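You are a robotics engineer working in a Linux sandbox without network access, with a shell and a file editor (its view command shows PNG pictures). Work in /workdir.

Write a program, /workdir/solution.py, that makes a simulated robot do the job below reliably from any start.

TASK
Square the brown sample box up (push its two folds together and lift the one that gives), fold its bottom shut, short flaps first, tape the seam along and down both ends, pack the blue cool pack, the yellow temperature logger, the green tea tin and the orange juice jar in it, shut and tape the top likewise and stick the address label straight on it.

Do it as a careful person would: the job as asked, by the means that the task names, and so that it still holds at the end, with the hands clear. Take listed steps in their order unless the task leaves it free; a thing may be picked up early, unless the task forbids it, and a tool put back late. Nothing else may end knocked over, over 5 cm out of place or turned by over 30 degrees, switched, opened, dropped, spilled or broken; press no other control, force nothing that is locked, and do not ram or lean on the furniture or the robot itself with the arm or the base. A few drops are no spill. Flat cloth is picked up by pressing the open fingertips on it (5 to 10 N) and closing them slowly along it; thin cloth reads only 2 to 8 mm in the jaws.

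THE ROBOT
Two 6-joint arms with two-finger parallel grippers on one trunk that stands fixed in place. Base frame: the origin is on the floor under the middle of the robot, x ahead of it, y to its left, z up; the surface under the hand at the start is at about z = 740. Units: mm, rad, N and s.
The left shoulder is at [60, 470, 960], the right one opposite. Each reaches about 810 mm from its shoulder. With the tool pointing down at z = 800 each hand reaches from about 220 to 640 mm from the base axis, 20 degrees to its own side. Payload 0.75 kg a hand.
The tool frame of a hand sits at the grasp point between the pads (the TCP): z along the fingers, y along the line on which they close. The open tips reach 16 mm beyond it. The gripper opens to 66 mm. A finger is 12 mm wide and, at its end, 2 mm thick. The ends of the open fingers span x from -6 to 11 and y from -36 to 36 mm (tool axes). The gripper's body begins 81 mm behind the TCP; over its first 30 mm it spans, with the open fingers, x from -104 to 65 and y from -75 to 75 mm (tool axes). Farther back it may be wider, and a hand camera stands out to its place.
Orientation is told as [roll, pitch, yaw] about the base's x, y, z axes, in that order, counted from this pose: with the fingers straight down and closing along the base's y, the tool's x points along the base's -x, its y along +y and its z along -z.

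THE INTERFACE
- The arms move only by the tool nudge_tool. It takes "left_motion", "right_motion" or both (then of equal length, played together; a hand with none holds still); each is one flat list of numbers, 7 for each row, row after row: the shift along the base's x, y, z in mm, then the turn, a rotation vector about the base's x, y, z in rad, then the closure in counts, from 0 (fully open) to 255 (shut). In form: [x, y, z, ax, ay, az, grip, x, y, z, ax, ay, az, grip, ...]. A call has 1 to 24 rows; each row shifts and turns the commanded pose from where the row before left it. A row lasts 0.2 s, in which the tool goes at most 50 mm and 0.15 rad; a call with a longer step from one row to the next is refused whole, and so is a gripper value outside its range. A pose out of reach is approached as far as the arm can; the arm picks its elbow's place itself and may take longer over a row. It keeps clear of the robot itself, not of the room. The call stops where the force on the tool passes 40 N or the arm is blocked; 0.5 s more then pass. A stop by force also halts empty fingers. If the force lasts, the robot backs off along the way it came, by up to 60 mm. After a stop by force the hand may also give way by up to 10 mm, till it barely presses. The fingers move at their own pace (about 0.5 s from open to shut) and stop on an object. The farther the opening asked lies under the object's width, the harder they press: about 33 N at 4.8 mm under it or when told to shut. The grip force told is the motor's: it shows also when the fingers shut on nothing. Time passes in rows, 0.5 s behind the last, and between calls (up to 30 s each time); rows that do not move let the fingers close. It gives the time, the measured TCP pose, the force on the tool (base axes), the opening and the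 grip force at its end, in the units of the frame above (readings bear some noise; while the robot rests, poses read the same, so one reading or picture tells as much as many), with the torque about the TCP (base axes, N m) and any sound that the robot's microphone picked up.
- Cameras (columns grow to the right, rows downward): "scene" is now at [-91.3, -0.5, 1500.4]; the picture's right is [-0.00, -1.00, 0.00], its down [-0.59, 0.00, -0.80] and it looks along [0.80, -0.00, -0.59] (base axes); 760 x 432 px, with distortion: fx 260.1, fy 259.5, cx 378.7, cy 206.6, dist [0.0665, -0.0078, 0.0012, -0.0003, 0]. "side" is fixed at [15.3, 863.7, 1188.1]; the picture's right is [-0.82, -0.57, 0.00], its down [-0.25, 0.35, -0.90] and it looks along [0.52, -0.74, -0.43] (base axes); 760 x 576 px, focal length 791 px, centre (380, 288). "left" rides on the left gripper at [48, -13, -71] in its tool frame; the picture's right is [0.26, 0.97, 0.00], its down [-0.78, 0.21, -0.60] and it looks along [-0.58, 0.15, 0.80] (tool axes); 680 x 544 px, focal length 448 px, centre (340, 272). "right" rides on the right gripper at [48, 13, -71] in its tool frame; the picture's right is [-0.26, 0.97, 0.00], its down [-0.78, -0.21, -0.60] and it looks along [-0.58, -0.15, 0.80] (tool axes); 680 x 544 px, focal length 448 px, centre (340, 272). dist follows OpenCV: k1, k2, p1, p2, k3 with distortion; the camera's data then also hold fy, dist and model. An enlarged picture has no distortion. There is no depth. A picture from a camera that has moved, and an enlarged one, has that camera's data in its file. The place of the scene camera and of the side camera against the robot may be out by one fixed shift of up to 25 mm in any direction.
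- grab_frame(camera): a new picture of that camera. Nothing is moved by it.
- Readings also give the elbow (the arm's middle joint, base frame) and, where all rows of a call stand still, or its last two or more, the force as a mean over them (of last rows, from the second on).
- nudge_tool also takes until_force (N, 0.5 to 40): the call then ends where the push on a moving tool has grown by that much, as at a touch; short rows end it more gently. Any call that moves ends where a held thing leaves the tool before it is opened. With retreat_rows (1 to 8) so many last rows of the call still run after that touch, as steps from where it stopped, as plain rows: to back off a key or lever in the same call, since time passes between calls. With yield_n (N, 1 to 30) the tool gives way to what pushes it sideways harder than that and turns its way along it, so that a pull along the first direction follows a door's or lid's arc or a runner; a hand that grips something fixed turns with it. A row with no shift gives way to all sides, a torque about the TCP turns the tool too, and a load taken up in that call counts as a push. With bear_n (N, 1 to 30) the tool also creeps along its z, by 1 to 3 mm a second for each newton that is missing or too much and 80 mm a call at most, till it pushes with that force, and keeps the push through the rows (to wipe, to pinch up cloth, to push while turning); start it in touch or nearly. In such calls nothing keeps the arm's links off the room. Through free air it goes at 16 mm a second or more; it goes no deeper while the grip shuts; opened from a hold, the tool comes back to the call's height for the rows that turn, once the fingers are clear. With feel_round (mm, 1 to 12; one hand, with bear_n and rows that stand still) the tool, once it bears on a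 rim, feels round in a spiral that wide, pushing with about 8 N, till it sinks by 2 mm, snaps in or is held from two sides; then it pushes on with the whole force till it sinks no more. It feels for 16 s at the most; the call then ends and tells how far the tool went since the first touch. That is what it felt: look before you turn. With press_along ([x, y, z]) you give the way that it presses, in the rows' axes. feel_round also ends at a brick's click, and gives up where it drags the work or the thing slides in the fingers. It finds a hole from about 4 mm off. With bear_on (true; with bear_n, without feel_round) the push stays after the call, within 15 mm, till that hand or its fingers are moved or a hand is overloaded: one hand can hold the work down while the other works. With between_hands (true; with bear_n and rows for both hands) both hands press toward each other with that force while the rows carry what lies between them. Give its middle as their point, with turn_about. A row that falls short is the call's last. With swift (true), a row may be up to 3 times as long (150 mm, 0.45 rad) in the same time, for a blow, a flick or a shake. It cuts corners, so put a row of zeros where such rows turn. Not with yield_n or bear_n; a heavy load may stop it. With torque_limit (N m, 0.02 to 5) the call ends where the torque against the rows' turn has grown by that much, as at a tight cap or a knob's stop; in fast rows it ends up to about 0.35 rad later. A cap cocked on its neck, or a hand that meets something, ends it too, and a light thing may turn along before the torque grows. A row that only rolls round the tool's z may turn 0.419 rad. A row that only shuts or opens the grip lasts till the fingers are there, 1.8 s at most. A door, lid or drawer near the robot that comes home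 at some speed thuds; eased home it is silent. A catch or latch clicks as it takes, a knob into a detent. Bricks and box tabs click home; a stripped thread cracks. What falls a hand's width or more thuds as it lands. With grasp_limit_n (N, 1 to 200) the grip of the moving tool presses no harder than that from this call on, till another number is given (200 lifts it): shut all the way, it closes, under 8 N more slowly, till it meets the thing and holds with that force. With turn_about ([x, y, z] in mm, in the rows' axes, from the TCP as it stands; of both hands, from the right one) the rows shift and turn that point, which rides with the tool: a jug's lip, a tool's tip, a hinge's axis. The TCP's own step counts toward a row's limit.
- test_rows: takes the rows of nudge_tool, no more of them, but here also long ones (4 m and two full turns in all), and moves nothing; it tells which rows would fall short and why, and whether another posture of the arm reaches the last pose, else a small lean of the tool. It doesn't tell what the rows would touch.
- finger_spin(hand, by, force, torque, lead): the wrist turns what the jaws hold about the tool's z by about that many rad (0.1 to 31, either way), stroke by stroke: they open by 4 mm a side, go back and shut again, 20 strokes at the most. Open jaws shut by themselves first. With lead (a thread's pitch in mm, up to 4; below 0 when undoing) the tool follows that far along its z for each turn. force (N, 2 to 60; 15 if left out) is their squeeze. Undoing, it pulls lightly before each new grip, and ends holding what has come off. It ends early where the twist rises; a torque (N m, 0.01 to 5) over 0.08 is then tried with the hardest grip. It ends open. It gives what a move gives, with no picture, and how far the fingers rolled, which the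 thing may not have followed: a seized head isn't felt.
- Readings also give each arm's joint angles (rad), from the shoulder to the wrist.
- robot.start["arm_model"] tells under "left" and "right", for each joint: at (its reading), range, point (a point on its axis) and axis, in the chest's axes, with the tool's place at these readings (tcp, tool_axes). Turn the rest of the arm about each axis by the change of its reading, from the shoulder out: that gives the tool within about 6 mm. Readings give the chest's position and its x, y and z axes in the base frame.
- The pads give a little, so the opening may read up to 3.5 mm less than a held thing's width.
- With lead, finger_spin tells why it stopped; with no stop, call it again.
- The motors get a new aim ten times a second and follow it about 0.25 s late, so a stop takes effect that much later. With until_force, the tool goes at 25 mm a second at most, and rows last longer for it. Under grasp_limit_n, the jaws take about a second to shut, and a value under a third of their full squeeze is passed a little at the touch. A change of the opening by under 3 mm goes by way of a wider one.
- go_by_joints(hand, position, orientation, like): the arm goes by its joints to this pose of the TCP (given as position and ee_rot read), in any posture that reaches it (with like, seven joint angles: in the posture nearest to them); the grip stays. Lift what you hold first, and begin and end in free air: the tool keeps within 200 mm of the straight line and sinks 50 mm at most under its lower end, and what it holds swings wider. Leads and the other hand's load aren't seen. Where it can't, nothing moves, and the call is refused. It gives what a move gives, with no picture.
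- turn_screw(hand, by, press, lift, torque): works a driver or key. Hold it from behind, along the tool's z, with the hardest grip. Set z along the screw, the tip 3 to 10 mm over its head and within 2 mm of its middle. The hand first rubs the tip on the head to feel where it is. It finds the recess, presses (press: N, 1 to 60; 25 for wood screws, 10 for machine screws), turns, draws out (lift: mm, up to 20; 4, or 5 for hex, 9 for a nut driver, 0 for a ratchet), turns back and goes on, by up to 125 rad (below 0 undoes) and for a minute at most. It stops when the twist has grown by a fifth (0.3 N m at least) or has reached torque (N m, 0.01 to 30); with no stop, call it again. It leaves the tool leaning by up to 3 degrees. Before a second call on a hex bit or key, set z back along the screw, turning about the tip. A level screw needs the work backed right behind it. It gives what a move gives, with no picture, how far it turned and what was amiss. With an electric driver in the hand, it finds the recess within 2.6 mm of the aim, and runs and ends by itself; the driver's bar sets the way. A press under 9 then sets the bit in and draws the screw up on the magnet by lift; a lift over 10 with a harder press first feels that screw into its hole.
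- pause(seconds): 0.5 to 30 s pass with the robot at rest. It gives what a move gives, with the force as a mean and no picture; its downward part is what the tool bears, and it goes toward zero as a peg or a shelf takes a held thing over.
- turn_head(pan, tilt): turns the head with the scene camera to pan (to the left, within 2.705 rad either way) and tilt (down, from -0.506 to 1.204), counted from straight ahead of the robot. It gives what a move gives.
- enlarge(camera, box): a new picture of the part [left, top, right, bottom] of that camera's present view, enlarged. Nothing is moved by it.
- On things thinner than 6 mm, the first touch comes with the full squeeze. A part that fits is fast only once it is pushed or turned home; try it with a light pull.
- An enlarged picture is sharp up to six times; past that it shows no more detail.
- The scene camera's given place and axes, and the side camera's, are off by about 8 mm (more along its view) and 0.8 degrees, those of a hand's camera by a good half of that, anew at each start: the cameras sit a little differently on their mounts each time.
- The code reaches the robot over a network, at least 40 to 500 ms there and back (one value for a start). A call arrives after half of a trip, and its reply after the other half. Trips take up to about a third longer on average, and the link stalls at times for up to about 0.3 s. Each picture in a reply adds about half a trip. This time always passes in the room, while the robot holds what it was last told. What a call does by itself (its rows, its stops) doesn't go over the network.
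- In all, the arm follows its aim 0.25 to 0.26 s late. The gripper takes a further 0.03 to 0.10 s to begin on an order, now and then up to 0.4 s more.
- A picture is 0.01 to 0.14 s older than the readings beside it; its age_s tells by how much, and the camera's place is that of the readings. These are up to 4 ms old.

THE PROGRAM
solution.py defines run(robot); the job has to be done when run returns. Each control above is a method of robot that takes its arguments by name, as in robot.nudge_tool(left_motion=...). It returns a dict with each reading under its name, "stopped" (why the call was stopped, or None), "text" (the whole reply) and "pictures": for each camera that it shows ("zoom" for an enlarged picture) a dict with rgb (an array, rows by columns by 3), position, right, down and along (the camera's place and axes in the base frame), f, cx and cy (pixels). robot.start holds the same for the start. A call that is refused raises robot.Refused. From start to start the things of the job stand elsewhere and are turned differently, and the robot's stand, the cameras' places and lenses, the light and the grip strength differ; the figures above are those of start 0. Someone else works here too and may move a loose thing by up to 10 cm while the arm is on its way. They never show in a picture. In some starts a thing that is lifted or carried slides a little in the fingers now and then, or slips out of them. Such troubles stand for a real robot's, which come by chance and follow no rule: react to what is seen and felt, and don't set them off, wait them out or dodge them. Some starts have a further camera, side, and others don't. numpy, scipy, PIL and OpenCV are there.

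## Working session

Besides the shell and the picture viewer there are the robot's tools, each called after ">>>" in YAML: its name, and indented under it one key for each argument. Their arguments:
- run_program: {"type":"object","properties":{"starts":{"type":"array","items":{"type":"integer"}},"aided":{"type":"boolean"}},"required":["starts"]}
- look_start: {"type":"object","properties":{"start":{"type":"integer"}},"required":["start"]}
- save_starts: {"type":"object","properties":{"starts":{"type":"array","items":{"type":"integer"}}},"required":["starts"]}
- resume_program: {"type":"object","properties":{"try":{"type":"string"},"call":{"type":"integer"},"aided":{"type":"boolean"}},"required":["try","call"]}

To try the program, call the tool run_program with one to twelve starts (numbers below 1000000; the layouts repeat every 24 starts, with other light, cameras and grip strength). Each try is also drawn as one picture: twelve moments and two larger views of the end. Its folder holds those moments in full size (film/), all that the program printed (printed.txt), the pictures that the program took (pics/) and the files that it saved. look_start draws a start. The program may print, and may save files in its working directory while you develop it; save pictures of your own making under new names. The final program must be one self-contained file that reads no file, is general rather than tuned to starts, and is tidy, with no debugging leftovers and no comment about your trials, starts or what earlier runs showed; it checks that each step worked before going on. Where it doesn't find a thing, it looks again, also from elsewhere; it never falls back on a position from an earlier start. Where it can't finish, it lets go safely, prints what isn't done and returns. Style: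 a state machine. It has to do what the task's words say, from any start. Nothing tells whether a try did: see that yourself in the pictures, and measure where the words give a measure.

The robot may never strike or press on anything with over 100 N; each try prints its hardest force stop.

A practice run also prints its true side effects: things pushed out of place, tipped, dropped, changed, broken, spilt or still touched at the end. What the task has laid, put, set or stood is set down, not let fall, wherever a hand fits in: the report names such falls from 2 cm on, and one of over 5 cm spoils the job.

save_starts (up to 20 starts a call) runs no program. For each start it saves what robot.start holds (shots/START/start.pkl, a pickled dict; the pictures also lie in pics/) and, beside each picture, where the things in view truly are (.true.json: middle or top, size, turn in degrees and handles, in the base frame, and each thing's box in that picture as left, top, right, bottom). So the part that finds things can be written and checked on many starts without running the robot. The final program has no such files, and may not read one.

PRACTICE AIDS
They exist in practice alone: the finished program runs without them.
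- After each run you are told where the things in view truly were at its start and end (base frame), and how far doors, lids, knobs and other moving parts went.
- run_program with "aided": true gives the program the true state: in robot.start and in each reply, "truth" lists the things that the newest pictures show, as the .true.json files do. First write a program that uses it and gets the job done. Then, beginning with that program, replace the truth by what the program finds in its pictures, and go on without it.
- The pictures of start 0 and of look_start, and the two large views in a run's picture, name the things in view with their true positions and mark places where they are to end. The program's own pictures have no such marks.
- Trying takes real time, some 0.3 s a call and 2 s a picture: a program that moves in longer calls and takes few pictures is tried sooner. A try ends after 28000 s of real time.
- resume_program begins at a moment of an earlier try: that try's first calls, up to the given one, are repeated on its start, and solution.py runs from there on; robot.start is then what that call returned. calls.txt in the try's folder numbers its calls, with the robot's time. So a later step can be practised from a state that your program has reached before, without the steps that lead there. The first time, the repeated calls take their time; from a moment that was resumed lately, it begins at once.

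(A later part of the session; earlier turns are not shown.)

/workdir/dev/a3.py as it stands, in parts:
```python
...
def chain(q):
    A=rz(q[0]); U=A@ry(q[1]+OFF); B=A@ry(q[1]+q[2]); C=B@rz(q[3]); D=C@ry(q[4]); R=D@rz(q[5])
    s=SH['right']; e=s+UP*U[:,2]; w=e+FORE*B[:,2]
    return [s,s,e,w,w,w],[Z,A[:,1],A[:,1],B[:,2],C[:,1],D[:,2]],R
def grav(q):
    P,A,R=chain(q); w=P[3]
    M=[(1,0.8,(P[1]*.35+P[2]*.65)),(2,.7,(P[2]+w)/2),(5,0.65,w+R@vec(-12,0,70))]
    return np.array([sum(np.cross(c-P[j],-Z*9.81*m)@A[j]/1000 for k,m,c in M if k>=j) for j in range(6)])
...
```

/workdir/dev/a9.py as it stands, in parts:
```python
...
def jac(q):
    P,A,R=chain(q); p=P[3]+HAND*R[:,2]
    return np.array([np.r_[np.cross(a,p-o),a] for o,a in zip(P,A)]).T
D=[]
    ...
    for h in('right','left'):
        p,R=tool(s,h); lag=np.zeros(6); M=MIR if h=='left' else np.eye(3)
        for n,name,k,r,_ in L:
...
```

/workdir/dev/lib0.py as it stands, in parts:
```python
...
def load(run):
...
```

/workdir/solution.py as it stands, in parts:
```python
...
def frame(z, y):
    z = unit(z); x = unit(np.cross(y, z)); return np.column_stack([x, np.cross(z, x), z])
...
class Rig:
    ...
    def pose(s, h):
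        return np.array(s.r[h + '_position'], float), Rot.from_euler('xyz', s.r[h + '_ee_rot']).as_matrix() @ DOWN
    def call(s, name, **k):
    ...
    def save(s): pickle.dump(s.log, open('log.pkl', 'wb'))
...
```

```bash
cd /workdir; sed -i '/^def pred/,$d' dev/a9.py; cat >> dev/a9.py <<'E'
def feat(q,lag):
    P,A,R=chain(q); J=jac(q); J[:3]*=np.pi/180; tz=np.cross(R[:,2],-Z); tx=np.cross(R[:,0],-Z)
    S=[np.eye(6)[1]*grav(q)[1]/5,np.eye(6)[2]*grav(q)[2]/3]+[np.eye(6)[j]*(t@A[j]) for j in(3,4) for t in(tz,tx)]+[np.eye(6)[5]*(tx@A[5])]
    return np.array([J@s for s in S]+[J@(-lag*np.eye(6)[j]) for j in range(6)]).T
W=np.array([1.5,1.5,1.5,.25,.25,.25])
for a in (0,1,2,3,None):
    DD=D if a is None else D[a*25:a*25+25]
    A=np.vstack([feat(q,l)/W[:,None] for q,l,_,_ in DD]); b=np.ravel([np.r_[p,r]/W for _,_,p,r in DD])
    x=np.linalg.lstsq(A,b,rcond=None)[0]; r=(b-A@x).reshape(-1,6)*W; print(x,r.std(0))
for (q,l,p,o),e in zip(D[:14],r):
    J=jac(q); print(q,l.round(1),np.linalg.solve(J,np.r_[p*180/np.pi,o]).round(1),e.round(1))
E
python3 dev/a9.py
```

```text
[ 0.23 -0.2  -0.87  1.53  2.54 -0.67 -2.19  0.16  0.89  0.37  0.2   0.25  0.25] [1.88 2.5  3.2  0.89 0.58 0.68]
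[ 0.62  0.21  0.71  1.1   1.64  0.24 -1.7   0.09  1.05  0.44  0.17  0.27  0.09] [0.94 1.69 1.92 0.4  0.4  0.31]
[ 0.15  0.26 -0.53  1.04 -0.23 -0.32 -1.58  0.1   1.01  0.65  0.25  0.06  0.1 ] [1.57 1.62 2.94 0.69 0.5  0.37]
[ 0.87 -0.18 -0.42  1.44  0.55  0.23 -1.09  0.14  0.99  0.35  0.31  0.44  0.16] [1.71 2.13 1.65 0.66 0.42 0.51]
[ 0.38  0.23 -0.39  1.35  0.77  0.04 -1.52  0.13  0.99  0.43  0.27  0.18  0.16] [1.64 2.44 4.2  0.77 0.56 0.51]
[-0.04 -0.39  2.   -0.    1.54 -0.04] [-1.  -1.   0.1 -0.   1.  -1. ] [-0.5  0.5 -2.1  1.1  2.  -0.7] [-0.5  0.8 14.7  1.  -0.7  0.1]
[ 0.71  0.39  1.49  0.61  1.33 -0.03] [ 1.  1. -1.  1.  1. -1.] [-0.5 -1.5  1.1  0.7  0.3  0.6] [-2.5 -1.9  7.1  0.9  0.5  0. ]
[0.66 0.44 1.27 0.82 0.77 2.2 ] [ 1.   0.3 -1.  -1.  -1.   1. ] [ 0.7 -0.3 -1.2 -4.9  0.9  5.3] [-0.2  1.3  9.6 -1.5 -0.3 -1.4]
[0.64 0.77 0.76 0.71 1.83 0.24] [ 1.  1. -1. -1.  1. -1.] [-0.5 -0.7  0.9  1.3 -0.3  1.3] [ 0.7 -1.   3.5  0.5  0.5 -0.5]
[0.61 0.94 0.67 0.98 1.64 0.69] [-1.  1. -1.  1. -1.  1.] [ 0.1 -1.7  2.4  0.  -0.8  0.4] [-1.   0.3  5.3  0.5 -0.  -0.6]
[1.06 0.7  0.67 0.12 1.16 2.23] [ 1.  1. -1. -1.  1.  1.] [ 0.5  0.7 -2.  -1.9  2.   1.3] [-2.6  3.1  2.6 -0.6 -0.5 -0.1]
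[0.81 0.81 0.61 0.6  1.63 0.88] [-1.  1. -1.  1.  1. -1.] [ 0.  -1.7  2.2 -0.2 -1.2  0.9] [-0.9  0.2  6.4  1.   0.1 -0.7]
[0.97 0.85 0.61 0.1  1.1  2.72] [ 1.  1. -1. -1.  1.  1.] [ 0.5  1.6 -4.3 -2.3  4.3  1.7] [-1.   1.1  4.2 -1.7 -0.4 -0.6]
[1.05 0.4  1.22 0.18 0.82 2.16] [ 1. -1.  1.  1. -1. -1.] [ 0.6  2.3 -2.2 -3.4  2.   3.4] [-0.5  3.7  2.3 -0.7 -0.1 -1. ]
[0.81 0.78 0.85 0.54 1.66 0.43] [-1.  1. -1. -1.  1. -1.] [-0.1 -1.6  2.1  1.  -0.7  0.8] [-2.  -1.5  5.7  0.7  0.6 -0.5]
[1.   0.11 1.73 0.36 0.35 2.39] [ 1.  -1.   0.7 -1.  -1.   1. ] [ 0.7  1.1 -1.3 -9.2  2.4  9.1] [ 0.1 -1.   4.1 -1.6 -0.5 -1.2]
[0.78 0.15 1.69 0.91 0.76 1.43] [-1.   0.9 -1.   1.   1.  -1. ] [ 0.9 -1.1 -0.  -3.5 -0.8  4.2] [-0.5  1.9  6.1 -0.5 -0.3 -1.2]
[1.15 0.7  0.72 0.09 1.52 1.28] [ 1.  1. -1. -1.  1. -1.] [ 0.  -0.4 -0.5 -0.4  0.5  0.7] [-3.1  2.5  6.6  0.8  0.3  0.1]
[ 0.78  0.42  1.4   0.19  1.29 -0.7 ] [-1.  -1.   1.  -0.4 -1.  -1. ] [-0.5  1.9 -2.2  1.4  2.8 -0.3] [ 3.  -1.8  6.8 -0.2  1.   0.3]
```

```bash
cd /workdir; sed -i 's/p,R=tool(s,h); lag/p,R=tool(s,h); R=DOWN; lag/; s/for j in range(6)\]).T$/for j in range(6)]+list(np.eye(6)[:3])).T/; /^for (q,l,p,o)/,$d' dev/a9.py; python3 dev/a9.py;  sed -i 's/+list(np.eye(6)\[:3\])/+list(np.eye(6)[:3])+[np.r_[0,0,0,R[:,k]] for k in range(3)]/' dev/a9.py; python3 dev/a9.py
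```

```text
[ 1.11  0.32 -0.09  0.61 -0.34  0.6  -0.16  0.16  1.15  0.39  0.09  0.17  0.27 -1.56 -0.65 14.45] [1.09 1.26 1.39 0.28 0.28 0.29]
[ 1.18  0.5   0.91  0.42  0.38  0.64 -0.17  0.13  1.17  0.42  0.17  0.25  0.12  0.23 -0.01  8.01] [0.81 1.11 1.31 0.2  0.22 0.21]
[ 0.95  0.43  0.33  0.24 -0.12  0.38  0.08  0.16  1.    0.45  0.14  0.13  0.24 -2.06 -0.44 10.38] [0.82 0.92 1.33 0.19 0.22 0.18]
[ 1.19  0.2   0.01  0.63 -0.55  0.58 -0.12  0.17  1.09  0.32  0.17  0.36  0.18 -0.51  1.92  6.73] [1.2  1.34 0.96 0.33 0.27 0.25]
[ 0.95  0.57  0.23  0.53 -0.37  0.63 -0.12  0.15  1.1   0.37  0.16  0.17  0.2  -0.47  0.59  9.5 ] [1.43 1.79 3.72 0.34 0.31 0.28]
[ 1.1   0.44  0.34  0.05 -0.06  0.21 -0.46  0.14  1.15  0.46  0.18  0.19  0.3  -0.63 -0.04 15.2  -0.51 -0.37 -0.23] [0.81 0.95 1.36 0.1  0.19 0.14]
[ 1.2   0.36  0.52  0.03  0.24  0.13 -0.07  0.15  1.16  0.43  0.19  0.27  0.16  0.42 -0.76  6.71  0.22 -0.53 -0.08] [0.44 0.83 1.25 0.16 0.17 0.18]
[ 0.98  0.51  0.49 -0.04  0.01  0.23 -0.06  0.18  1.    0.47  0.16  0.18  0.27 -1.67 -0.15 10.98 -0.21 -0.2  -0.16] [0.86 0.76 1.37 0.18 0.17 0.13]
[ 1.2   0.31  0.45  0.02 -0.28  0.33  0.07  0.18  1.12  0.36  0.18  0.29  0.24  0.02  2.43  7.62 -0.57 -0.35 -0.03] [0.93 1.03 0.92 0.1  0.15 0.11]
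[ 0.98  0.62  0.36  0.09 -0.31  0.31 -0.17  0.14  1.11  0.38  0.17  0.17  0.24  0.13  0.75  9.92 -0.24 -0.37 -0.14] [1.34 1.65 3.77 0.28 0.29 0.23]
```

```bash
cd /workdir; mkdir -p src cache; cat > src/10_geometry.py <<'E'
"""Makes up the brown sample box, packs it, tapes it shut and labels it.

Lengths are in mm, angles in degrees unless they belong to joints, poses are 4 x 4 matrices.
"""
import itertools

import cv2
import numpy as np
from scipy import ndimage
from scipy.optimize import least_squares
from scipy.spatial.transform import Rotation

# ---------------------------------------------------------------- geometry

X, Y, Z = np.eye(3)
TABLE = 740.0


class Trouble(Exception):
    """A step did not work out."""


def vec(*values):
    return np.array(values, float)


def unit(v):
    return np.asarray(v, float) / np.linalg.norm(v)


def pose(position=(0, 0, 0), axes=np.eye(3)):
    T = np.eye(4)
    T[:3, :3], T[:3, 3] = axes, position
    return T


def shift(x, y, z):
    return pose((x, y, z))


def spin(rotvec):
    return cv2.Rodrigues(np.asarray(rotvec, float))[0]


def rotvec_of(axes):
    return Rotation.from_matrix(axes).as_rotvec()


def turn(axis, degrees, about=(0, 0, 0)):
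    R = spin(unit(axis) * np.radians(degrees))
    return pose(np.asarray(about) - R @ about, R)


def twist(six):
    """The pose given by a shift and a rotation vector in degrees."""
    return pose(six[:3], spin(np.radians(six[3:6])))


def inverse(T):
    return pose(-T[:3, :3].T @ T[:3, 3], T[:3, :3].T)


def place(T, points):
    return np.asarray(points, float) @ T[:3, :3].T + T[:3, 3]


def step(A, B):
    """The shift and the rotation vector (rad), in base axes, that lead from A to B."""
    return np.r_[B[:3, 3] - A[:3, 3], rotvec_of(B[:3, :3] @ A[:3, :3].T)]


def stepped(A, six):
    return pose(A[:3, 3] + six[:3], spin(six[3:]) @ A[:3, :3])


def aim(position, along, closing):
    """The tool pose with the fingers pointing `along` and the tool's y nearest to `closing`."""
    z = unit(along)
    x = unit(np.cross(closing, z))
    return pose(position, np.column_stack([x, np.cross(z, x), z]))


def on_table(x, y, yaw, height=0.0):
    return shift(x, y, TABLE + height) @ turn(Z, yaw)


def heading(v):
    return np.degrees(np.arctan2(v[1], v[0]))


def wrap(degrees, period=360.0):
    return (degrees + period / 2) % period - period / 2


def sin(degrees):
    return np.sin(np.radians(degrees))


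def cos(degrees):
    return np.cos(np.radians(degrees))


DOWN = turn(Y, 180)
E
cat > src/20_arm.py <<'E'
# ---------------------------------------------------------------- the arms

SHOULDER = vec(60, -470, 960)
UPPER_ARM, UPPER_ARM_BEND, FOREARM, HAND = 305.85, 0.196, 300.0, 199.8
JOINT_LOW = vec(-3.054, -1.815, 0.42, -3.054, -1.832, -3.054)
JOINT_HIGH = vec(3.054, 1.221, 3.106, 3.054, 2.199, 3.054)
DEAD_BAND = np.radians([0.17, 1.12, 0.4, 0.18, 0.25, 0.25])
SOFTNESS = np.radians([0.3, 0.22, 0.16, 0.4, 0.4, 2.0])       # rad per N m
OPENING = 66.0
TIP = vec(4, 0, 16)                                             # middle of the fingertips, tool axes


def about_z(a):
    return np.array([[np.cos(a), -np.sin(a), 0], [np.sin(a), np.cos(a), 0], [0, 0, 1]])


def about_y(a):
    return np.array([[np.cos(a), 0, np.sin(a)], [0, 1, 0], [-np.sin(a), 0, np.cos(a)]])


class Arm:
    """One arm: its kinematics, how its readings are off, and how its soft joints trail a command."""

    def __init__(self, side, start):
        self.side = side
        self.sign = 1 if side == "left" else -1
        self.mirror = np.diag([1.0, -self.sign, 1.0, 1.0])
        self.shoulder = place(self.mirror, SHOULDER)
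        self.offsets = np.zeros(6)
        self.stand = np.eye(4)
        self.load = (0.0, np.zeros(3))
        self.read(start)
        self.told_mount = inverse(self.told) @ camera_pose(start["pictures"][side])
        self.mount = self.told_mount
        self.opening = min(self.width, OPENING)
        self.aim_joints = self.joints
        self.lead = np.zeros(6)
        self.bias = np.zeros(6)
        self.command = self.command_for(self.joints, self.lead)

    def read(self, reply):
        side = self.side
        axes = Rotation.from_euler("xyz", reply[side + "_ee_rot"]).as_matrix()
        self.told = pose(reply[side + "_position"], axes) @ DOWN
        self.joints = np.delete(np.array(reply[side + "_joint angles"], float), 2)
        self.width = reply[side + "_grip_width"]
        self.force = np.array(reply[side + "_contact_force"], float)

    def set_errors(self, errors):
        """Joint offsets (6), the shoulder's shift and tilt (5), the camera's seat (6)."""
        self.offsets = np.radians(errors[:6])
        self.stand = pose(self.shoulder) @ twist(np.r_[errors[6:11], 0]) @ pose(-self.shoulder)
        self.mount = self.told_mount @ twist(errors[11:17])

    @staticmethod
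    def links(q):
        """Elbow, wrist, joint axes and tool axes of a right arm."""
        waist = about_z(q[0])
        fore = waist @ about_y(q[1] + q[2])
        rolled = fore @ about_z(q[3])
        tool = rolled @ about_y(q[4]) @ about_z(q[5])
        elbow = SHOULDER + UPPER_ARM * (waist @ about_y(q[1] + UPPER_ARM_BEND))[:, 2]
        axes = np.array([Z, waist[:, 1], waist[:, 1], fore[:, 2], rolled[:, 1], tool[:, 2]])
        return elbow, elbow + FOREARM * fore[:, 2], axes, tool

    def ideal_pose(self, q):
        _, wrist, _, tool = self.links(q)
        return self.mirror @ pose(wrist + HAND * tool[:, 2], tool) @ self.mirror

    def ideal_joints(self, T):
        T = self.mirror @ T @ self.mirror
        wrist = T[:3, 3] - HAND * T[:3, 2] - SHOULDER
        bend = np.arccos(np.clip((wrist @ wrist - UPPER_ARM ** 2 - FOREARM ** 2) / (2 * UPPER_ARM * FOREARM), -1, 1))
        waist = np.arctan2(wrist[1], wrist[0])
        lean = (np.arctan2(np.hypot(*wrist[:2]), wrist[2])
                - np.arctan2(FOREARM * np.sin(bend), UPPER_ARM + FOREARM * np.cos(bend)))
        W = (about_z(waist) @ about_y(lean + bend)).T @ T[:3, :3]
        return vec(waist, lean - UPPER_ARM_BEND, bend + UPPER_ARM_BEND, np.arctan2(W[1, 2], W[0, 2]),
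                   np.arccos(np.clip(W[2, 2], -1, 1)), np.arctan2(W[2, 1], -W[2, 0]))

    def pose_at(self, q):
        return self.stand @ self.ideal_pose(q + self.offsets)

    def joints_for(self, T):
        return self.ideal_joints(inverse(self.stand) @ T) - self.offsets

    def room(self, T):
        """How far (rad) the joints are from their ends at T; below zero it is out of reach."""
        q = self.joints_for(T)
        return min((q - JOINT_LOW).min(), (JOINT_HIGH - q).min())

    def corrected(self, told, joints):
        return self.pose_at(joints) @ inverse(self.ideal_pose(joints)) @ told

    @property
    def now(self):
        return self.corrected(self.told, self.joints)

    @property
    def goal(self):
        return self.pose_at(self.aim_joints)

    def sag(self, q):
        elbow, wrist, axes, tool = self.links(q)
        weight, centre = self.load
        weights = [(1, 7.8, 0.35 * SHOULDER + 0.65 * elbow), (2, 6.9, (elbow + wrist) / 2),
                   (5, 6.4, wrist + tool @ vec(-12, 0, 70)),
                   (5, weight, wrist + tool @ (place(self.mirror, centre) + HAND * Z))]
        pivots = np.array([SHOULDER, SHOULDER, elbow, wrist, wrist, wrist])
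        torque = np.zeros(6)
        for last, newtons, at in weights:
            lever = at - pivots
            torque += newtons * (lever[:, 0] * axes[:, 1] - lever[:, 1] * axes[:, 0]) * (np.arange(6) <= last)
        return SOFTNESS * torque

    def command_for(self, q, lead):
        """The command that brings the joints to q in spite of their friction and their load."""
        T = self.ideal_pose(q)
        T = stepped(T, step(self.ideal_pose(q + self.sag(q) - lead), T))
        return pose(T[:3, 3] + self.bias[:3], T[:3, :3] @ spin(self.bias[3:]))

    def learn_bias(self, gain):
        """Takes up what the arm, at rest in free air, is off its aim; gives that in mm and degrees."""
        miss = step(self.told, self.ideal_pose(self.aim_joints))
        self.bias += gain * np.r_[miss[:3], self.told[:3, :3].T @ miss[3:]]
        return np.linalg.norm(miss[:3]), np.degrees(np.linalg.norm(miss[3:]))

    def row_to(self, q):
        self.lead = np.clip(self.lead + 6 * (q - self.aim_joints), -DEAD_BAND, DEAD_BAND)
        self.aim_joints = q
        row = step(self.command, self.command_for(q, self.lead))
        row /= max(1.0, np.linalg.norm(row[:3]) / 49.5, np.linalg.norm(row[3:]) / 0.149)
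        self.command = stepped(self.command, row)
        return [*map(float, row), float(np.clip(255 * (1 - self.opening / OPENING), 0, 255))]

    def restart(self):
        """After a stop the command lies where the arm stands."""
        self.aim_joints, self.lead = self.joints, np.zeros(6)
        self.command = self.command_for(self.joints, self.lead)


class Rig:
    """The robot: moves the arms along true poses and takes pictures with true camera poses."""

    def __init__(self, robot):
        self.robot = robot
        self.left, self.right = Arm("left", robot.start), Arm("right", robot.start)
        self.arms = (self.left, self.right)
        self.head = robot.start["pictures"]["scene"]
        self.head_error = np.eye(4)

    def call(self, name, **arguments):
        reply = getattr(self.robot, name)(**arguments)
        if "left_position" in reply:
            for arm in self.arms:
                arm.read(reply)
        return reply

    def play(self, tracks, free, **options):
        """Plays a list of joint angles for each arm, one to a row."""
        count = max(map(len, tracks.values()))
        size = -(-count // -(-count // 24))
        for first in range(0, count, size):
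            rows = {arm.side + "_motion": [number for i in range(first, min(first + size, count))
                                           for number in arm.row_to(track[min(i, len(track) - 1)])]
                    for arm, track in tracks.items()}
            reply = self.call("nudge_tool", **rows, **options)
            if reply["stopped"] or "out of reach" in reply["text"]:
                for arm in tracks:
                    arm.restart()
                raise Trouble("the arm was stopped: %s" % (reply["stopped"] or "out of reach"))
            if free:
                for arm in tracks:
                    arm.learn_bias(0.6)

    def move(self, paths, speed=120.0, rate=35.0, free=False, rest=1, **options):
        """Moves in straight lines through poses; `paths` maps each arm to a pose or a list of poses.

        With `free` nothing is touched on the way, so that what an arm is off can be corrected.
        """
        paths = {arm: [arm.goal] + (path if isinstance(path, list) else [path]) for arm, path in paths.items()}
        legs = max(map(len, paths.values())) - 1
        paths = {arm: path + path[-1:] * (legs + 1 - len(path)) for arm, path in paths.items()}
        steps = {arm: [step(a, b) for a, b in zip(path, path[1:])] for arm, path in paths.items()}
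        seconds = [max(max(np.linalg.norm(s[i][:3]) / speed, np.degrees(np.linalg.norm(s[i][3:])) / rate, 1e-3)
                       for s in steps.values()) for i in range(legs)]
        seconds = [np.ceil(s / 0.2) * 0.2 if s > 0.15 else s for s in seconds]
        ends = np.r_[0, np.cumsum(seconds)]
        marks = np.interp(np.linspace(0, ends[-1], int(np.ceil(ends[-1] / 0.2 - 1e-6)) + 1)[1:], ends, range(legs + 1))
        tracks = {}
        for arm, path in paths.items():
            poses = [stepped(path[i], steps[arm][i] * (mark - i))
                     for mark, i in zip(marks, np.minimum(marks.astype(int), legs - 1))]
            if min(map(arm.room, poses)) < min(0.0, arm.room(path[0])):
                raise Trouble("the %s arm does not reach" % arm.side)
            tracks[arm] = [arm.joints_for(T) for T in poses + poses[-1:] * rest]
        self.play(tracks, free, **options)

    def swing(self, goals):
        """Goes by the joints, through free air."""
        tracks = {}
        for arm, T in goals.items():
            if arm.room(T) < 0:
                raise Trouble("the %s arm does not reach" % arm.side)
            fine = np.linspace(arm.aim_joints, arm.joints_for(T), 25)
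            poses = [arm.ideal_pose(q) for q in fine]
            rows = np.cumsum([0] + [max(np.linalg.norm(s[:3]) / 42, np.linalg.norm(s[3:]) / 0.135,
                                        np.abs(fine[1] - fine[0]).max() / 0.2, 1e-3)
                                    for s in map(step, poses, poses[1:])])
            marks = np.interp(np.linspace(0, rows[-1], int(np.ceil(rows[-1])) + 1)[1:], rows, np.linspace(0, 1, 25))
            tracks[arm] = [fine[0] + (fine[-1] - fine[0]) * mark for mark in [*marks, 1]]
        self.play(tracks, True)

    def settle(self, *arms, within=1.5):
        """Corrects arms that stand in free air till they are at their goals."""
        for _ in range(4):
            misses = {arm: step(arm.now, arm.goal) for arm in arms}
            off = [arm for arm, miss in misses.items()
                   if np.linalg.norm(miss[:3]) > within or np.linalg.norm(miss[3:]) > within / 150]
            if not off:
                return
            self.play({arm: [arm.aim_joints] * 2 for arm in off}, True)

    def jaws(self, openings, rows=4, **options):
        for arm, opening in openings.items():
            arm.opening = opening
        self.play({arm: [arm.aim_joints] * rows for arm in openings}, False, **options)

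    def hand_view(self, arm):
        picture = self.call("grab_frame", camera=arm.side)["pictures"][arm.side]
        view = View(picture)
        view.joints, view.told = arm.joints, view.pose @ inverse(arm.told_mount)
        view.pose = arm.corrected(view.told, view.joints) @ arm.mount
        return view

    def face_table(self):
        self.call("turn_head", pan=0.0, tilt=0.9)
        self.head = self.call("grab_frame", camera="scene")["pictures"]["scene"]

    def head_view(self, points):
        """An enlarged picture from the head that shows all these points."""
        whole = View(self.head)
        pixels = whole.project(points)
        size = vec(*whole.rgb.shape[1::-1])
        half = size / 2 * min(1.0, (np.ptp(pixels, axis=0) / size).max() * 1.06)
        middle = np.clip((pixels.min(0) + pixels.max(0)) / 2, half, size - half)
        box = [int(round(v)) for v in (*(middle - half), *(middle + half))]
        view = View(self.call("enlarge", camera="scene", box=box)["pictures"]["zoom"])
        view.told = view.pose
        view.pose = self.head_error @ view.told
        return view
E
cat > src/30_vision.py <<'E'
# ---------------------------------------------------------------- pictures

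def camera_pose(picture):
    axes = np.column_stack([picture["right"], picture["down"], picture["along"]])
    return pose(picture["position"], Rotation.from_matrix(axes).as_matrix())


class View:
    """A picture, free of distortion, with the pose of its camera."""

    def __init__(self, picture):
        self.pose = camera_pose(picture)
        self.focal = vec(picture["f"], picture.get("fy", picture["f"]))
        self.centre = vec(picture["cx"], picture["cy"]) - 0.5
        self.rgb = np.ascontiguousarray(picture["rgb"], np.uint8)
        if picture.get("dist") is not None:
            lens = np.array([[self.focal[0], 0, self.centre[0]], [0, self.focal[1], self.centre[1]], [0, 0, 1]])
            self.rgb = cv2.undistort(self.rgb, lens, np.array(picture["dist"], float))
        self.joints = self.told = None

    @property
    def eye(self):
        return self.pose[:3, 3]

    def pixels(self, seen):
        """Pixels of points given in the camera's axes."""
        return seen[..., :2] / np.maximum(seen[..., 2:], 1.0) * self.focal + self.centre

    def project(self, points):
        return self.pixels(place(inverse(self.pose), points))

    def rays(self, pixels):
        flat = (np.asarray(pixels, float) - self.centre) / self.focal
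        return np.concatenate([flat, np.ones_like(flat[..., :1])], -1) @ self.pose[:3, :3].T

    def at_height(self, pixels, z):
        rays = self.rays(pixels)
        return self.eye + rays * (z - self.eye[2]) / rays[..., 2:]

    def plan(self, frame, half_x, half_y, cell, image=None):
        """The x-y plane of `frame` redrawn to scale: rows run along its x, columns along its y."""
        xs, ys = np.meshgrid(np.arange(-half_x, half_x + cell / 2, cell), np.arange(-half_y, half_y + cell / 2, cell),
                             indexing="ij")
        pixels = self.project(place(frame, np.dstack([xs, ys, 0 * xs]))).astype(np.float32)
        return cv2.remap(self.rgb if image is None else image, pixels[..., 0], pixels[..., 1], cv2.INTER_LINEAR)


def sample(image, pixels, outside=0.0):
    return ndimage.map_coordinates(image, [pixels[..., 1], pixels[..., 0]], order=1, cval=outside, output=float)


def hsv(rgb):
    """Hue in degrees from -60 to 300, saturation and value from 0 to 1."""
    hue, saturation, value = cv2.split(cv2.cvtColor(rgb.astype(np.float32) / 255, cv2.COLOR_RGB2HSV))
    return (hue + 60) % 360 - 60, saturation, value


def warmth(rgb):
    """High on card, low on the table and on the fingers."""
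    smooth = cv2.GaussianBlur(rgb.astype(np.float32), (0, 0), 0.8)
    return smooth[..., 0] - 0.6 * smooth[..., 2]


def card_mask(rgb):
    hue, saturation, value = hsv(cv2.GaussianBlur(rgb, (0, 0), 0.8))
    return (hue > 14) & (hue < 46) & (saturation > 0.28) & (saturation < 0.72) & (value > 0.3)


class Edges:
    """Points along straight edges; each edge is (start, end, direction toward its darker side)."""

    def __init__(self, edges, spacing):
        points, along, outward, index = [], [], [], []
        for i, (start, end, dark) in enumerate(edges):
            count = max(2, int(np.linalg.norm(np.subtract(end, start)) / spacing))
            points.append(np.linspace(start, end, count))
            along += [unit(np.subtract(end, start))] * count
            outward += [dark] * count
            index += [i] * count
        self.points, self.along = np.vstack(points), np.array(along)
        self.outward, self.index = np.array(outward, float), np.array(index)

    def search(self, view, seen_from, image, reach, hidden=None, contrast=14.0):
        """Looks across the edges, placed in the camera's axes by `seen_from`, for the steepest fall of `image`."""
        pixels = view.pixels(place(seen_from, self.points))
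        tangent = view.pixels(place(seen_from, self.points + self.along)) - pixels
        normal = tangent[:, ::-1] * (1, -1) / (np.linalg.norm(tangent, axis=1, keepdims=True) + 1e-9)
        outward = view.pixels(place(seen_from, self.points + self.outward)) - pixels
        normal *= np.sign((outward * normal).sum(1, keepdims=True))
        offsets = np.arange(-reach - 1, reach + 1.01, 0.5)
        lines = pixels[:, None] + normal[:, None] * offsets[:, None]
        values = sample(image, lines, np.nan)
        if hidden is not None:
            values[sample(hidden, lines) > 0] = np.nan
        fall = np.nan_to_num(values[:, :-4] - values[:, 4:])
        peak = fall.max(1, keepdims=True)
        near = np.abs(np.arange(fall.shape[1]) - fall.argmax(1)[:, None]) < 4
        weight = np.maximum(fall - 0.6 * peak, 0) * near + 1e-9
        found = pixels + normal * ((weight * offsets[2:-2]).sum(1) / weight.sum(1))[:, None]
        good = peak[:, 0] > contrast
        return Match(view, self.points[good], found[good], normal[good])


class Match:
    """Model points, and the edges that were found for them in a picture."""

    def __init__(self, view, points, found, normal):
        self.view, self.points, self.found, self.normal = view, points, found, normal

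    def misses(self, seen_from):
        return ((self.view.pixels(place(seen_from, self.points)) - self.found) * self.normal).sum(1)


def robust_fit(misses, start, spread, scale, prior=None, rounds=4):
    """Least squares that discounts misses beyond `scale` and holds the values within `spread` of `prior`."""
    values, spread = np.array(start, float), np.asarray(spread, float)
    prior = np.zeros(len(values)) if prior is None else prior
    for _ in range(rounds):
        miss = misses(values)
        slopes = np.column_stack([(misses(values + d) - miss) * 1e3 for d in np.diag(spread * 1e-3)])
        change = np.zeros(len(values))
        for _ in range(4):
            weight = 1 / (scale ** 2 + (miss + slopes @ change) ** 2)
            change = -np.linalg.solve(slopes.T @ (slopes * weight[:, None]) + np.eye(len(values)) * 9,
                                      slopes.T @ (miss * weight) + (values - prior) / spread * 9)
        values += change * spread
    return values
E
cat > src/40_calibrate.py <<'E'
# ---------------------------------------------------------------- calibration on the flat box

LENGTH, WIDTH, HEIGHT, FLAP, CARD = 240.0, 170.0, 101.0, 86.8, 3.2
HALF_FLAT = (LENGTH + WIDTH) / 2
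HALF_TUBE = HEIGHT / 2 + FLAP


def flat_box_edges(slots):
    """The outline of the flat box; its frame lies on the table under its middle, y along it."""
    edges = [((-48, HALF_FLAT, 7.5), (48, HALF_FLAT, 7.5), Y), ((-48, -HALF_FLAT, 13.5), (48, -HALF_FLAT, 13.5), -Y)]
    slot = HALF_FLAT - WIDTH
    for s in (1, -1):
        edges += [((s * HALF_TUBE, slot - 5, 13.5), (s * HALF_TUBE, 5 - HALF_FLAT, 13.5), s * X),
                  ((s * HALF_TUBE, slot + 5, 3.2), (s * HALF_TUBE, HALF_FLAT - 6, 3.2), s * X),
                  ((s * 54, 3 - HALF_FLAT, 13.5), (s * 135, 3 - HALF_FLAT, 13.5), -Y),
                  ((s * 54, HALF_FLAT - 3, 7.5), (s * 131, HALF_FLAT - 3, 7.5), Y)]
        if slots:
            edges += [((s * 54, slot + 3 * k, 13.5), (s * 131, slot + 3 * k, 13.5), -k * Y) for k in (1, -1)]
    return Edges(edges, 4.0)


def fingertip_edges(width):
    edges = []
    for s in (1, -1):
        y = s * (width / 2 - 0.1)
        edges += [((0.5, y, 16), (7.5, y, 16), Z), ((9.6, y, 14), (20.1, y, -14), -s * Y)]
    return Edges(edges, 0.7)


def finger_mask(arm, view, margin):
    """Where the fingers are in a picture of their own hand's camera."""
    mask = np.zeros(view.rgb.shape[:2], np.uint8)
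    for s in (1, -1):
        corners = [(x, s * (arm.width / 2 + y), z) for xs, ys, z in (((-1.5, 9), (0, 2), 16), ((-12, 32), (0, 22), -45))
                   for x in xs for y in ys]
        outline = cv2.convexHull(np.int32(view.pixels(place(inverse(arm.mount), corners))))
        cv2.fillConvexPoly(mask, outline, 1)
    return cv2.dilate(mask, np.ones((2 * margin + 1,) * 2, np.uint8))


def table_view(rig):
    return rig.head_view([(x, y, TABLE) for x in (230, 800) for y in (-680, 680)])


def spot_flat_box(view):
    """The flat box as the best-filled rectangle of card; gives its frame, or None."""
    cell, middle = 4.0, vec(450, 0)
    card = card_mask(view.plan(on_table(*middle, 0, 11), 440, 700, cell)).astype(np.float32)
    xs, ys = np.meshgrid(*[np.arange(-68, 69) * cell] * 2, indexing="ij")
    best = (0.0, None)
    for yaw in range(-60, 61, 3):
        beyond = np.maximum(np.abs(xs * cos(yaw) + ys * sin(yaw)) - HALF_TUBE,
                            np.abs(ys * cos(yaw) - xs * sin(yaw)) - HALF_FLAT)
        shape = (beyond < 0) - 2.0 * ((beyond >= 0) & (beyond < 16))
        score = cv2.filter2D(card, -1, shape / (beyond < 0).sum(), borderType=cv2.BORDER_CONSTANT)
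        if score.max() > best[0]:
            at = middle + vec(*np.unravel_index(score.argmax(), score.shape)) * cell - (440, 700)
            best = (score.max(), on_table(*at, yaw))
    return best[1] if best[0] > 0.65 else None


def match_flat_box(view, seen_from, reaches, hidden=None):
    """Fits the flat box in one picture; gives the edges found, or None if they do not agree."""
    image, centre, change = warmth(view.rgb), pose(seen_from[:3, 3]), np.zeros(6)

    def moved(values):
        return centre @ twist(values) @ inverse(centre) @ seen_from

    for reach in reaches:
        match = flat_box_edges(reach < 12).search(view, moved(change), image, reach, hidden)
        change = robust_fit(lambda v: match.misses(moved(v)), change, [40] * 3 + [5] * 3, max(reach / 5, 0.5), rounds=2)
    close = np.abs(match.misses(moved(change))) < 1.0
    return match if close.sum() > 130 and close.mean() > 0.6 else None


def calibration_poses(arm, flat, count):
    """Hand poses, as unlike one another as may be, from which its camera sees the flat box."""
    candidates = []
    for roll, pitch, yaw, distance in itertools.product((-10, 15, 35, 55), (-25, 0, 30), range(-120, 101, 40), (310, 400)):
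        T = turn(X, -arm.sign * roll) @ turn(Y, pitch) @ turn(Z, -arm.sign * yaw) @ DOWN
        camera = T @ arm.mount
        T[:3, 3] = flat[:3, 3] - distance * camera[:3, 2] - camera[:3, 3]
        wrist, q = place(T, -HAND * Z), arm.joints_for(T)
        if (camera[2, 2] < -0.62 and T[2, 3] > 890 and 280 < T[0, 3] < 560 and 270 < wrist[0] < 560
                and arm.room(T) > 0.2 and q[4] > 0.45):
            candidates.append((q, T))
    if len(candidates) < count:
        raise Trouble("the box lies too far from the %s arm" % arm.side)
    joints = np.array([q for q, _ in candidates]) * (2, 1.5, 1, 1.5, 1.5, 0.7)
    chosen = [int(np.abs(joints - np.median(joints, axis=0)).sum(1).argmin())]
    while len(chosen) < count:
        chosen.append(int(np.linalg.norm(joints[:, None] - joints[chosen], axis=2).min(1).argmax()))
    return [candidates[i][1] for i in sorted(chosen, key=lambda i: joints[i, 5])]


def rest_pose(arm):
    return shift(300, arm.sign * 490, 1070) @ DOWN


def calibrate(rig, flat):
    """Finds how the arms' readings and the cameras are off; gives the flat box's true frame."""
    corners = place(flat, [(x, y, 0) for x in (-190, 190) for y in (-260, 260)])
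    head = rig.head_view(corners)
    shots = []
    for arm, other in ((rig.right, rig.left), (rig.left, rig.right)):
        for T in calibration_poses(arm, flat, 9):
            rig.swing({arm: T})
            shots.append((arm, rig.hand_view(arm)))
        rig.swing({arm: rest_pose(arm)})
    after = rig.head_view(corners)
    if (card_mask(head.rgb) & ~card_mask(after.rgb)).sum() > 0.025 * card_mask(head.rgb).sum():
        raise Trouble("the box was moved while I measured it")
    return adjust(rig, flat, head, shots)


def adjust(rig, flat, head, shots):
    """One fit of the box's place, the head camera and both arms to all the pictures."""
    arm_spread = [1, 0.6, 0.6, 2.5, 2.5, 4] + [5, 5, 3, 0.4, 0.4] + [7, 7, 7, 0.5, 0.5, 0.5]
    spread = [40, 40, 5] + [8, 8, 12, 0.8, 0.8, 0.8] + arm_spread * 2
    values = np.zeros(len(spread))

    def seen_from(v):
        box = flat @ shift(v[0], v[1], 0) @ turn(Z, v[2])
        rig.head_error = head.told @ twist(v[3:9]) @ inverse(head.told)
        rig.left.set_errors(v[9:26])
        rig.right.set_errors(v[26:43])
        cameras = [rig.head_error @ head.told] + [arm.corrected(view.told, view.joints) @ arm.mount for arm, view in shots]
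        return [inverse(camera) @ box for camera in cameras] + [inverse(arm.mount) for arm in rig.arms]

    def misses(v):
        return np.concatenate([match.misses(T) for match, T in zip(matches, seen_from(v)) if match])

    for reaches, margin, tip_reach in (((60, 40, 20, 10, 5, 3), 0, 0), ((20, 10, 5, 3), 25, 30), ((4, 2), 12, 6)):
        guesses = seen_from(values)
        matches = [match_flat_box(head, guesses[0], [r for r in reaches if r < 30])]
        matches += [match_flat_box(view, T, reaches, finger_mask(arm, view, margin) if margin else dark_parts(shots, arm))
                    for (arm, view), T in zip(shots, guesses[1:])]
        found = [sum(bool(match) and owner is arm for match, (owner, _) in zip(matches[1:], shots)) for arm in rig.arms]
        if not matches[0] or min(found) < 4:
            raise Trouble("I cannot make out the flat box's outline")
        for arm in rig.arms:
            views = [view for owner, view in shots if owner is arm]
            typical = np.mean([warmth(view.rgb) for view in views], axis=0)
            matches.append(tip_reach and fingertip_edges(arm.width).search(views[0], inverse(arm.mount), typical, tip_reach))
        for scale in (20, 5, 1) if reaches[0] > 10 else (1,):
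            values = robust_fit(misses, values, spread, scale, rounds=2)
    if np.median(np.abs(misses(values))) > 1.5:
        raise Trouble("the pictures of the flat box do not agree")
    return flat @ shift(values[0], values[1], 0) @ turn(Z, values[2])
E
cat > dev/tail.py <<'E'
# ---- development only
import pickle, os, time, traceback
np.set_printoptions(precision=1, suppress=True, linewidth=200)
LOG=[]; TRUTH={}
_call=Rig.call
def _logged(self,name,**k):
    r=_call(self,name,**k); self.n=getattr(self,'n',0)+1; self.t=r.get('time_s',getattr(self,'t',0))
    if r['pictures']: TRUTH.clear()
    TRUTH.update({t['name'].replace('brown sample box ',''):t for t in r.get('truth',[])})
    LOG.append((self.n,name,k,{a:b for a,b in r.items() if a!='pictures'},{c:{a:b for a,b in p.items() if a!='rgb'} for c,p in r['pictures'].items()}))
    extra=[l for l in r['text'].split('\n') if not l.startswith(('left_','right_','time','chest','head','right joints','left joints','taken')) and 'cx and cy' not in l]
    if extra: print('  !',self.n,extra)
    return r
Rig.call=_logged
def keep(view,tag):
    os.makedirs('views',exist_ok=True); d=dict(view.__dict__); cv2.imwrite(f'views/{tag}.png',d.pop('rgb')[...,::-1]); d['truth']=dict(TRUTH); pickle.dump(d,open(f'views/{tag}.pkl','wb'))
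_hv,_hd=Rig.hand_view,Rig.head_view
def _armstate(s): return {a.side:dict(now=a.now,joints=a.joints,width=a.width,mount=a.mount) for a in s.arms}
def _a(s,arm,*a,**k): v=_hv(s,arm,*a,**k); v.arms=_armstate(s); keep(v,f'{s.n:04d}_{arm.side}'); return v
def _b(s,*a,**k): v=_hd(s,*a,**k); v.arms=_armstate(s); keep(v,f'{s.n:04d}_head'); return v
Rig.hand_view,Rig.head_view=_a,_b
def side(rig,at,r=230,tag='side'):
    w=View(rig.sidepic); px=w.project([np.add(at,d) for d in np.r_[np.eye(3),-np.eye(3)]*r]); c=px.mean(0); h=np.ptp(px,axis=0).max()/2*vec(1.15,.87); h=np.minimum(h,(380,288)); c=np.clip(c,h,vec(760,576)-h)
    v=View(rig.call('enlarge',camera='side',box=[int(x) for x in (*(c-h),*(c+h))])['pictures']['zoom']); keep(v,f'{rig.n:04d}_{tag}'); return v
def look(rig,at,r=230): return rig.head_view([np.add(at,d) for d in np.r_[np.eye(3),-np.eye(3)]*r])
def tr(tag=''):
    s=' '.join(f"{''.join(w[0] for w in n.split())}={t['now']:.0f}" for n,t in sorted(TRUTH.items()) if 'now' in t)
    for n in ('brown sample box','red tape gun'):
        if n in TRUTH: t=TRUTH[n]; s+=f" | {n[-3:]} {[int(x) for x in t['centre']]} yaw {t['yaw']:.0f} tilt {t['tilt']}"
    print('  truth',tag,s)
def show(rig,arm,tag=''):
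    e=step(arm.goal,arm.now); print(rig.n,tag,arm.side[0],arm.now[:3,3],'err',e[:3],np.degrees(e[3:]),'F',arm.force,'w',arm.width)
def mark(rig,tag,**state):
    """checkpoint: resume_program at call rig.n finds this by the robot's time"""
    rig.call('pause',seconds=0.5)
    d=dict(rig={k:v for k,v in rig.__dict__.items() if k not in('robot','left','right','arms')},arms=[a.__dict__ for a in rig.arms],state=state,tag=tag)
    pickle.dump(d,open('/workdir/cache/%.1f_%.0f_%.0f.pkl'%(rig.t,rig.left.told[0,3],rig.right.told[0,3]),'wb')); print('MARK',tag,'call',rig.n,'t',rig.t)
def restore(robot):
    import glob
    s=robot.start
    if s['time_s']==0:
        rig=Rig(robot); rig.sidepic=s['pictures'].get('side'); TRUTH.update({t['name'].replace('brown sample box ',''):t for t in s.get('truth',[])}); return rig,{},None
    key=lambda f:(np.abs(np.array([float(x) for x in os.path.basename(f)[:-4].split('_')])-[s['time_s'],s['left_position'][0],s['right_position'][0]])@[10,1,1]//4,-os.path.getmtime(f))
    f=min(glob.glob('/workdir/cache/*_*_*.pkl'),key=key); d=pickle.load(open(f,'rb')); print('restored',d['tag'],key(f)[0])
    rig=Rig.__new__(Rig); rig.__dict__.update(d['rig']); rig.robot=robot; rig.arms=tuple(Arm.__new__(Arm) for _ in 'lr'); rig.left,rig.right=rig.arms
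    for a,x in zip(rig.arms,d['arms']): a.__dict__.update(x)
    return rig,d['state'],d['tag']
def run(robot):
    rig,state,tag=restore(robot); t=time.time()
    try: main(rig,state,tag)
    except Exception: print(traceback.format_exc()[-700:])
    finally:
        pickle.dump(LOG,open('log.pkl','wb')); print('real %.0f cpu %.0f'%(time.time()-t,time.process_time()))
E
cat > b <<'E'
#!/bin/bash
# b [experiment.py] : build solution.py (final form without argument) and dev/lib.py
cd /workdir
python3 - "$@" <<'P'
import sys,glob
src='\n\n\n'.join(open(f).read().strip('\n') for f in sorted(glob.glob('src/*.py')))+'\n'
open('dev/lib.py','w').write(src+open('dev/off.py').read())
if len(sys.argv)>1: src+=open('dev/tail.py').read()+''.join(open(f).read() for f in sys.argv[1:])
compile(src,'solution.py','exec'); open('solution.py','w').write(src)
P
E
chmod +x b
cat > dev/off.py <<'E'
# ---- offline helpers
import pickle,glob,os,sys,json
from PIL import Image
np.set_printoptions(precision=1, suppress=True, linewidth=200)
def loadview(f):
    f=f[:-4]; v=View.__new__(View); v.__dict__.update(pickle.load(open(f+'.pkl','rb'))); v.rgb=np.array(Image.open(f+'.png').convert('RGB')); v.file=f; return v
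def views(run,pat='*'): return [loadview(f) for f in sorted(glob.glob(f'/workdir/runs/{run}/views/{pat}.png'))]
class FakeRobot:
    def __init__(s,i=3): s.start=pickle.load(open(f'/workdir/shots/{i}/start.pkl','rb'))
def grid(ims,cols,w=None,fn='/workdir/v/m.png'):
    w=w or ims[0].shape[1]; ims=[cv2.resize(i if i.ndim==3 else np.dstack([i]*3),(w,int(i.shape[0]*w/i.shape[1])),interpolation=cv2.INTER_AREA) for i in ims]; rows=[]
    for a in range(0,len(ims),cols):
        r=ims[a:a+cols]; h=max(i.shape[0] for i in r); r=np.hstack([np.pad(i,((0,h-i.shape[0]),(0,0),(0,0))) for i in r]); rows.append(np.pad(r,((0,0),(0,w*cols-r.shape[1]),(0,0))))
    Image.fromarray(np.vstack(rows).astype(np.uint8)).save(fn)
E
cat > dev/e4.py <<'E'
def main(rig,S,tag):
    rig.move({a:shift(0,0,max(0,1040-a.now[2,3]))@a.now for a in rig.arms},free=True)
    rig.swing({a:rest_pose(a) for a in rig.arms}); rig.face_table()
    flat=spot_flat_box(table_view(rig)); print(flat[:2,3],heading(flat[:,0]))
    flat=calibrate(rig,flat); t=TRUTH['left wall']
    print('box err',place(flat,(0,120,0))[:2]-t['centre'][:2],heading(flat[:,0])-90,TRUTH['inside']['yaw'])
    for a in rig.arms: print(np.degrees(a.offsets),a.mount[:3,3]-a.told_mount[:3,3],place(a.stand,a.shoulder)-a.shoulder); show(rig,a)
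    table_view(rig)
    mark(rig,'cal',flat=flat,truth=dict(TRUTH))
E
./b dev/e4.py
```

```text
(no output)
```

>>> run_program:
  starts: [3]
  aided: true

```text
start 3: the program ran to its end; ended at 0 s after 0 calls; force stops 0; side effects: none; picture: runs/007_start3/film.png
truly, at the start (base frame, mm): brown sample box middle [415.0, 170.0, 742.0], turned -90.0 degrees; blue cool pack middle [585.0, 454.0, 752.0], turned 176.0 degrees; brown sample box inside top [370.0, 170.0, 828.0], turned -90.0 degrees; yellow temperature logger middle [416.0, 466.0, 750.0], turned -163.0 degrees; green tea tin middle [301.0, 328.0, 760.0], turned 100.0 degrees; orange juice jar middle [407.0, 358.0, 770.0], turned 14.0 degrees; address label middle [410.0, -390.0, 815.0], turned -90.0 degrees; brown sample box back bottom flap middle [321.0, 0.0, 752.0], turned to 0.0 degrees (shut 90.0, open 0.0); brown sample box back wall middle [415.0, 0.0, 752.0], turned to 178.0 degrees (shut 90.0, open 0.0); brown sample box back top flap middle [509.0, 0.0, 752.0], turned to 0.0 degrees (shut 90.0, open 0.0); brown sample box front bottom flap middle [321.0, 170.0, 742.0], turned to 0.0 degrees (shut 90.0, open 0.0); brown sample box left bottom flap middle [325.0, 205.0, 749.0], turned to 0.0 degrees (shut 90.0, open 0.0); brown sample box left wall middle [415.0, 205.0, 749.0], turned to 2.0 degrees (shut 90.0, open 0.0); red tape gun middle [424.0, -233.0, 769.0], turned 5.0 degrees; brown sample box front top flap middle [509.0, 170.0, 742.0], turned to 0.0 degrees (shut 90.0, open 0.0); brown sample box left top flap middle [505.0, 205.0, 749.0], turned to 0.0 degrees (shut 90.0, open 0.0)
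truly, at the end (base frame, mm): brown sample box middle [415.0, 170.0, 742.0], turned -90.0 degrees; blue cool pack middle [585.0, 454.0, 752.0], turned 176.0 degrees; brown sample box inside top [370.0, 170.0, 828.0], turned -90.0 degrees; yellow temperature logger middle [416.0, 466.0, 750.0], turned -163.0 degrees; green tea tin middle [301.0, 328.0, 760.0], turned 100.0 degrees; orange juice jar middle [407.0, 358.0, 770.0], turned 14.0 degrees; address label middle [410.0, -390.0, 815.0], turned -90.0 degrees; brown sample box back bottom flap middle [321.0, 0.0, 752.0], turned to 0.0 degrees (shut 90.0, open 0.0); brown sample box back wall middle [415.0, 0.0, 752.0], turned to 178.0 degrees (shut 90.0, open 0.0); brown sample box back top flap middle [509.0, 0.0, 752.0], turned to 0.0 degrees (shut 90.0, open 0.0); brown sample box front bottom flap middle [321.0, 170.0, 742.0], turned to 0.0 degrees (shut 90.0, open 0.0); brown sample box left bottom flap middle [325.0, 205.0, 749.0], turned to 0.0 degrees (shut 90.0, open 0.0); brown sample box left wall middle [415.0, 205.0, 749.0], turned to 2.0 degrees (shut 90.0, open 0.0); red tape gun middle [424.0, -233.0, 769.0], turned 5.0 degrees; brown sample box front top flap middle [509.0, 170.0, 742.0], turned to 0.0 degrees (shut 90.0, open 0.0); brown sample box left top flap middle [505.0, 205.0, 749.0], turned to 0.0 degrees (shut 90.0, open 0.0)
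truly, parts that move: brown sample box back bottom flap turns from 90 (shut) to 0 (open) degrees: 0 at the start, 0 to 0 on the way, 0 at the end; brown sample box back wall turns from 90 (shut) to 0 (open) degrees: 178 at the start, 178 to 178 on the way, 178 at the end; brown sample box back top flap turns from 90 (shut) to 0 (open) degrees: 0 at the start, 0 to 0 on the way, 0 at the end; brown sample box front bottom flap turns from 90 (shut) to 0 (open) degrees: 0 at the start, 0 to 0 on the way, 0 at the end; brown sample box left bottom flap turns from 90 (shut) to 0 (open) degrees: 0 at the start, 0 to 0 on the way, 0 at the end; brown sample box left wall turns from 90 (shut) to 0 (open) degrees: 2 at the start, 2 to 2 on the way, 2 at the end; brown sample box front top flap turns from 90 (shut) to 0 (open) degrees: 0 at the start, 0 to 0 on the way, 0 at the end; brown sample box left top flap turns from 90 (shut) to 0 (open) degrees: 0 at the start, 0 to 0 on the way, 0 at the end
Traceback (most recent call last):
  File "solution.py", line 686, in run
    try: main(rig,state,tag)
         ~~~~^^^^^^^^^^^^^^^
  File "solution.py", line 691, in main
    rig.move({a:shift(0,0,max(0,1040-a.now[2,3]))@a.now for a in rig.arms},free=True)
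    ~~~~~~~~^^^^^^^^^^^^^^^^^^^^^^^^^^^^^^^^^^^^^^^^^^^^^^^^^^^^^^^^^^^^^^^^^^^^^^^^^
  File "solution.py", line 300, in move
    raise Trouble("the %s arm does not reach" % arm.side)
<run_path>.Trouble: the right arm does not reach

real 0 cpu 1
```

```bash
cd /workdir; cat >> src/40_calibrate.py <<'E'


def dark_parts(shots, arm):
    """What never shows card in a hand's pictures: its own fingers."""
    card = np.any([card_mask(view.rgb) for owner, view in shots if owner is arm], axis=0)
    return ndimage.binary_dilation(~card, iterations=5).astype(np.uint8)
E
cat > dev/cal.py <<'E'
def do_cal(rig):
    rig.swing({a:rest_pose(a) for a in rig.arms}); rig.face_table()
    flat=spot_flat_box(table_view(rig))
    flat=calibrate(rig,flat); t=TRUTH['left wall']
    print('box err',place(flat,(0,120,0))[:2]-t['centre'][:2],round(heading(flat[:,0])-90-TRUTH['inside']['yaw'],1))
    table_view(rig)
    S=dict(flat=flat,truth=dict(TRUTH)); mark(rig,'cal',**S); return S
def tips(F,at,along,closing): return F@aim(at,along,closing)@pose(-TIP)
E
cat > dev/e4.py <<'E'
def main(rig,S,tag):
    if not tag: S=do_cal(rig)
    for a in rig.arms: print(np.degrees(a.offsets),a.mount[:3,3]-a.told_mount[:3,3],place(a.stand,a.shoulder)-a.shoulder)
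    F=S['flat']; L,R=rig.arms
    lp=lambda y,z,el:tips(F,(0,y,z),(0,-cos(el),-sin(el)),X)
    rp=lambda y,z,el:tips(F,(0,y,z),(0,cos(el),-sin(el)),-X)
    rig.swing({L:lp(218,150,75),R:rp(-218,150,70)})
    rig.move({L:lp(216,25,75),R:rp(-216,25,70)},free=True); rig.settle(L,R)
    rig.move({L:lp(216,2,75),R:rp(-216,3,70)},speed=40); show(rig,L); show(rig,R)
    rig.move({L:lp(208,2,75),R:rp(-203,3,70)},speed=30); show(rig,L); show(rig,R)
    side(rig,F[:3,3]+60*Z); tr()
    def at(th):
        s=-np.interp(th,[20,80],[0,60]); r=np.interp(th,[2,30,70],[168,164,150]); d=np.interp(th,[2,30,70],[6,14,5])
        return lp(208+s,np.interp(th,[20,80],[2,7]),np.interp(th,[20,80],[75,44])),rp(-35+s-r*cos(th)-d*sin(th),3+r*sin(th)-d*cos(th),np.interp(th,[10,90],[70,30]))
    def go(a,b):
        P=[at(t) for t in np.linspace(a,b,int(abs(b-a)/3)+1)[1:]]; rig.move({L:[p[0] for p in P],R:[p[1] for p in P]},speed=50)
        side(rig,F[:3,3]+60*Z); tr(b)
    go(2,20); go(20,55); go(55,90); go(90,100); show(rig,L); show(rig,R); mark(rig,'sq',**S)
    go(100,80); go(80,60)
    rig.move({L:shift(0,30,100)@L.goal,R:shift(0,-100,0)@R.goal}); side(rig,F[:3,3]+60*Z); tr('free')
    rig.call('pause',seconds=10); side(rig,F[:3,3]+60*Z); tr('10s')
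E
./b dev/cal.py dev/e4.py
```

```text
(no output)
```

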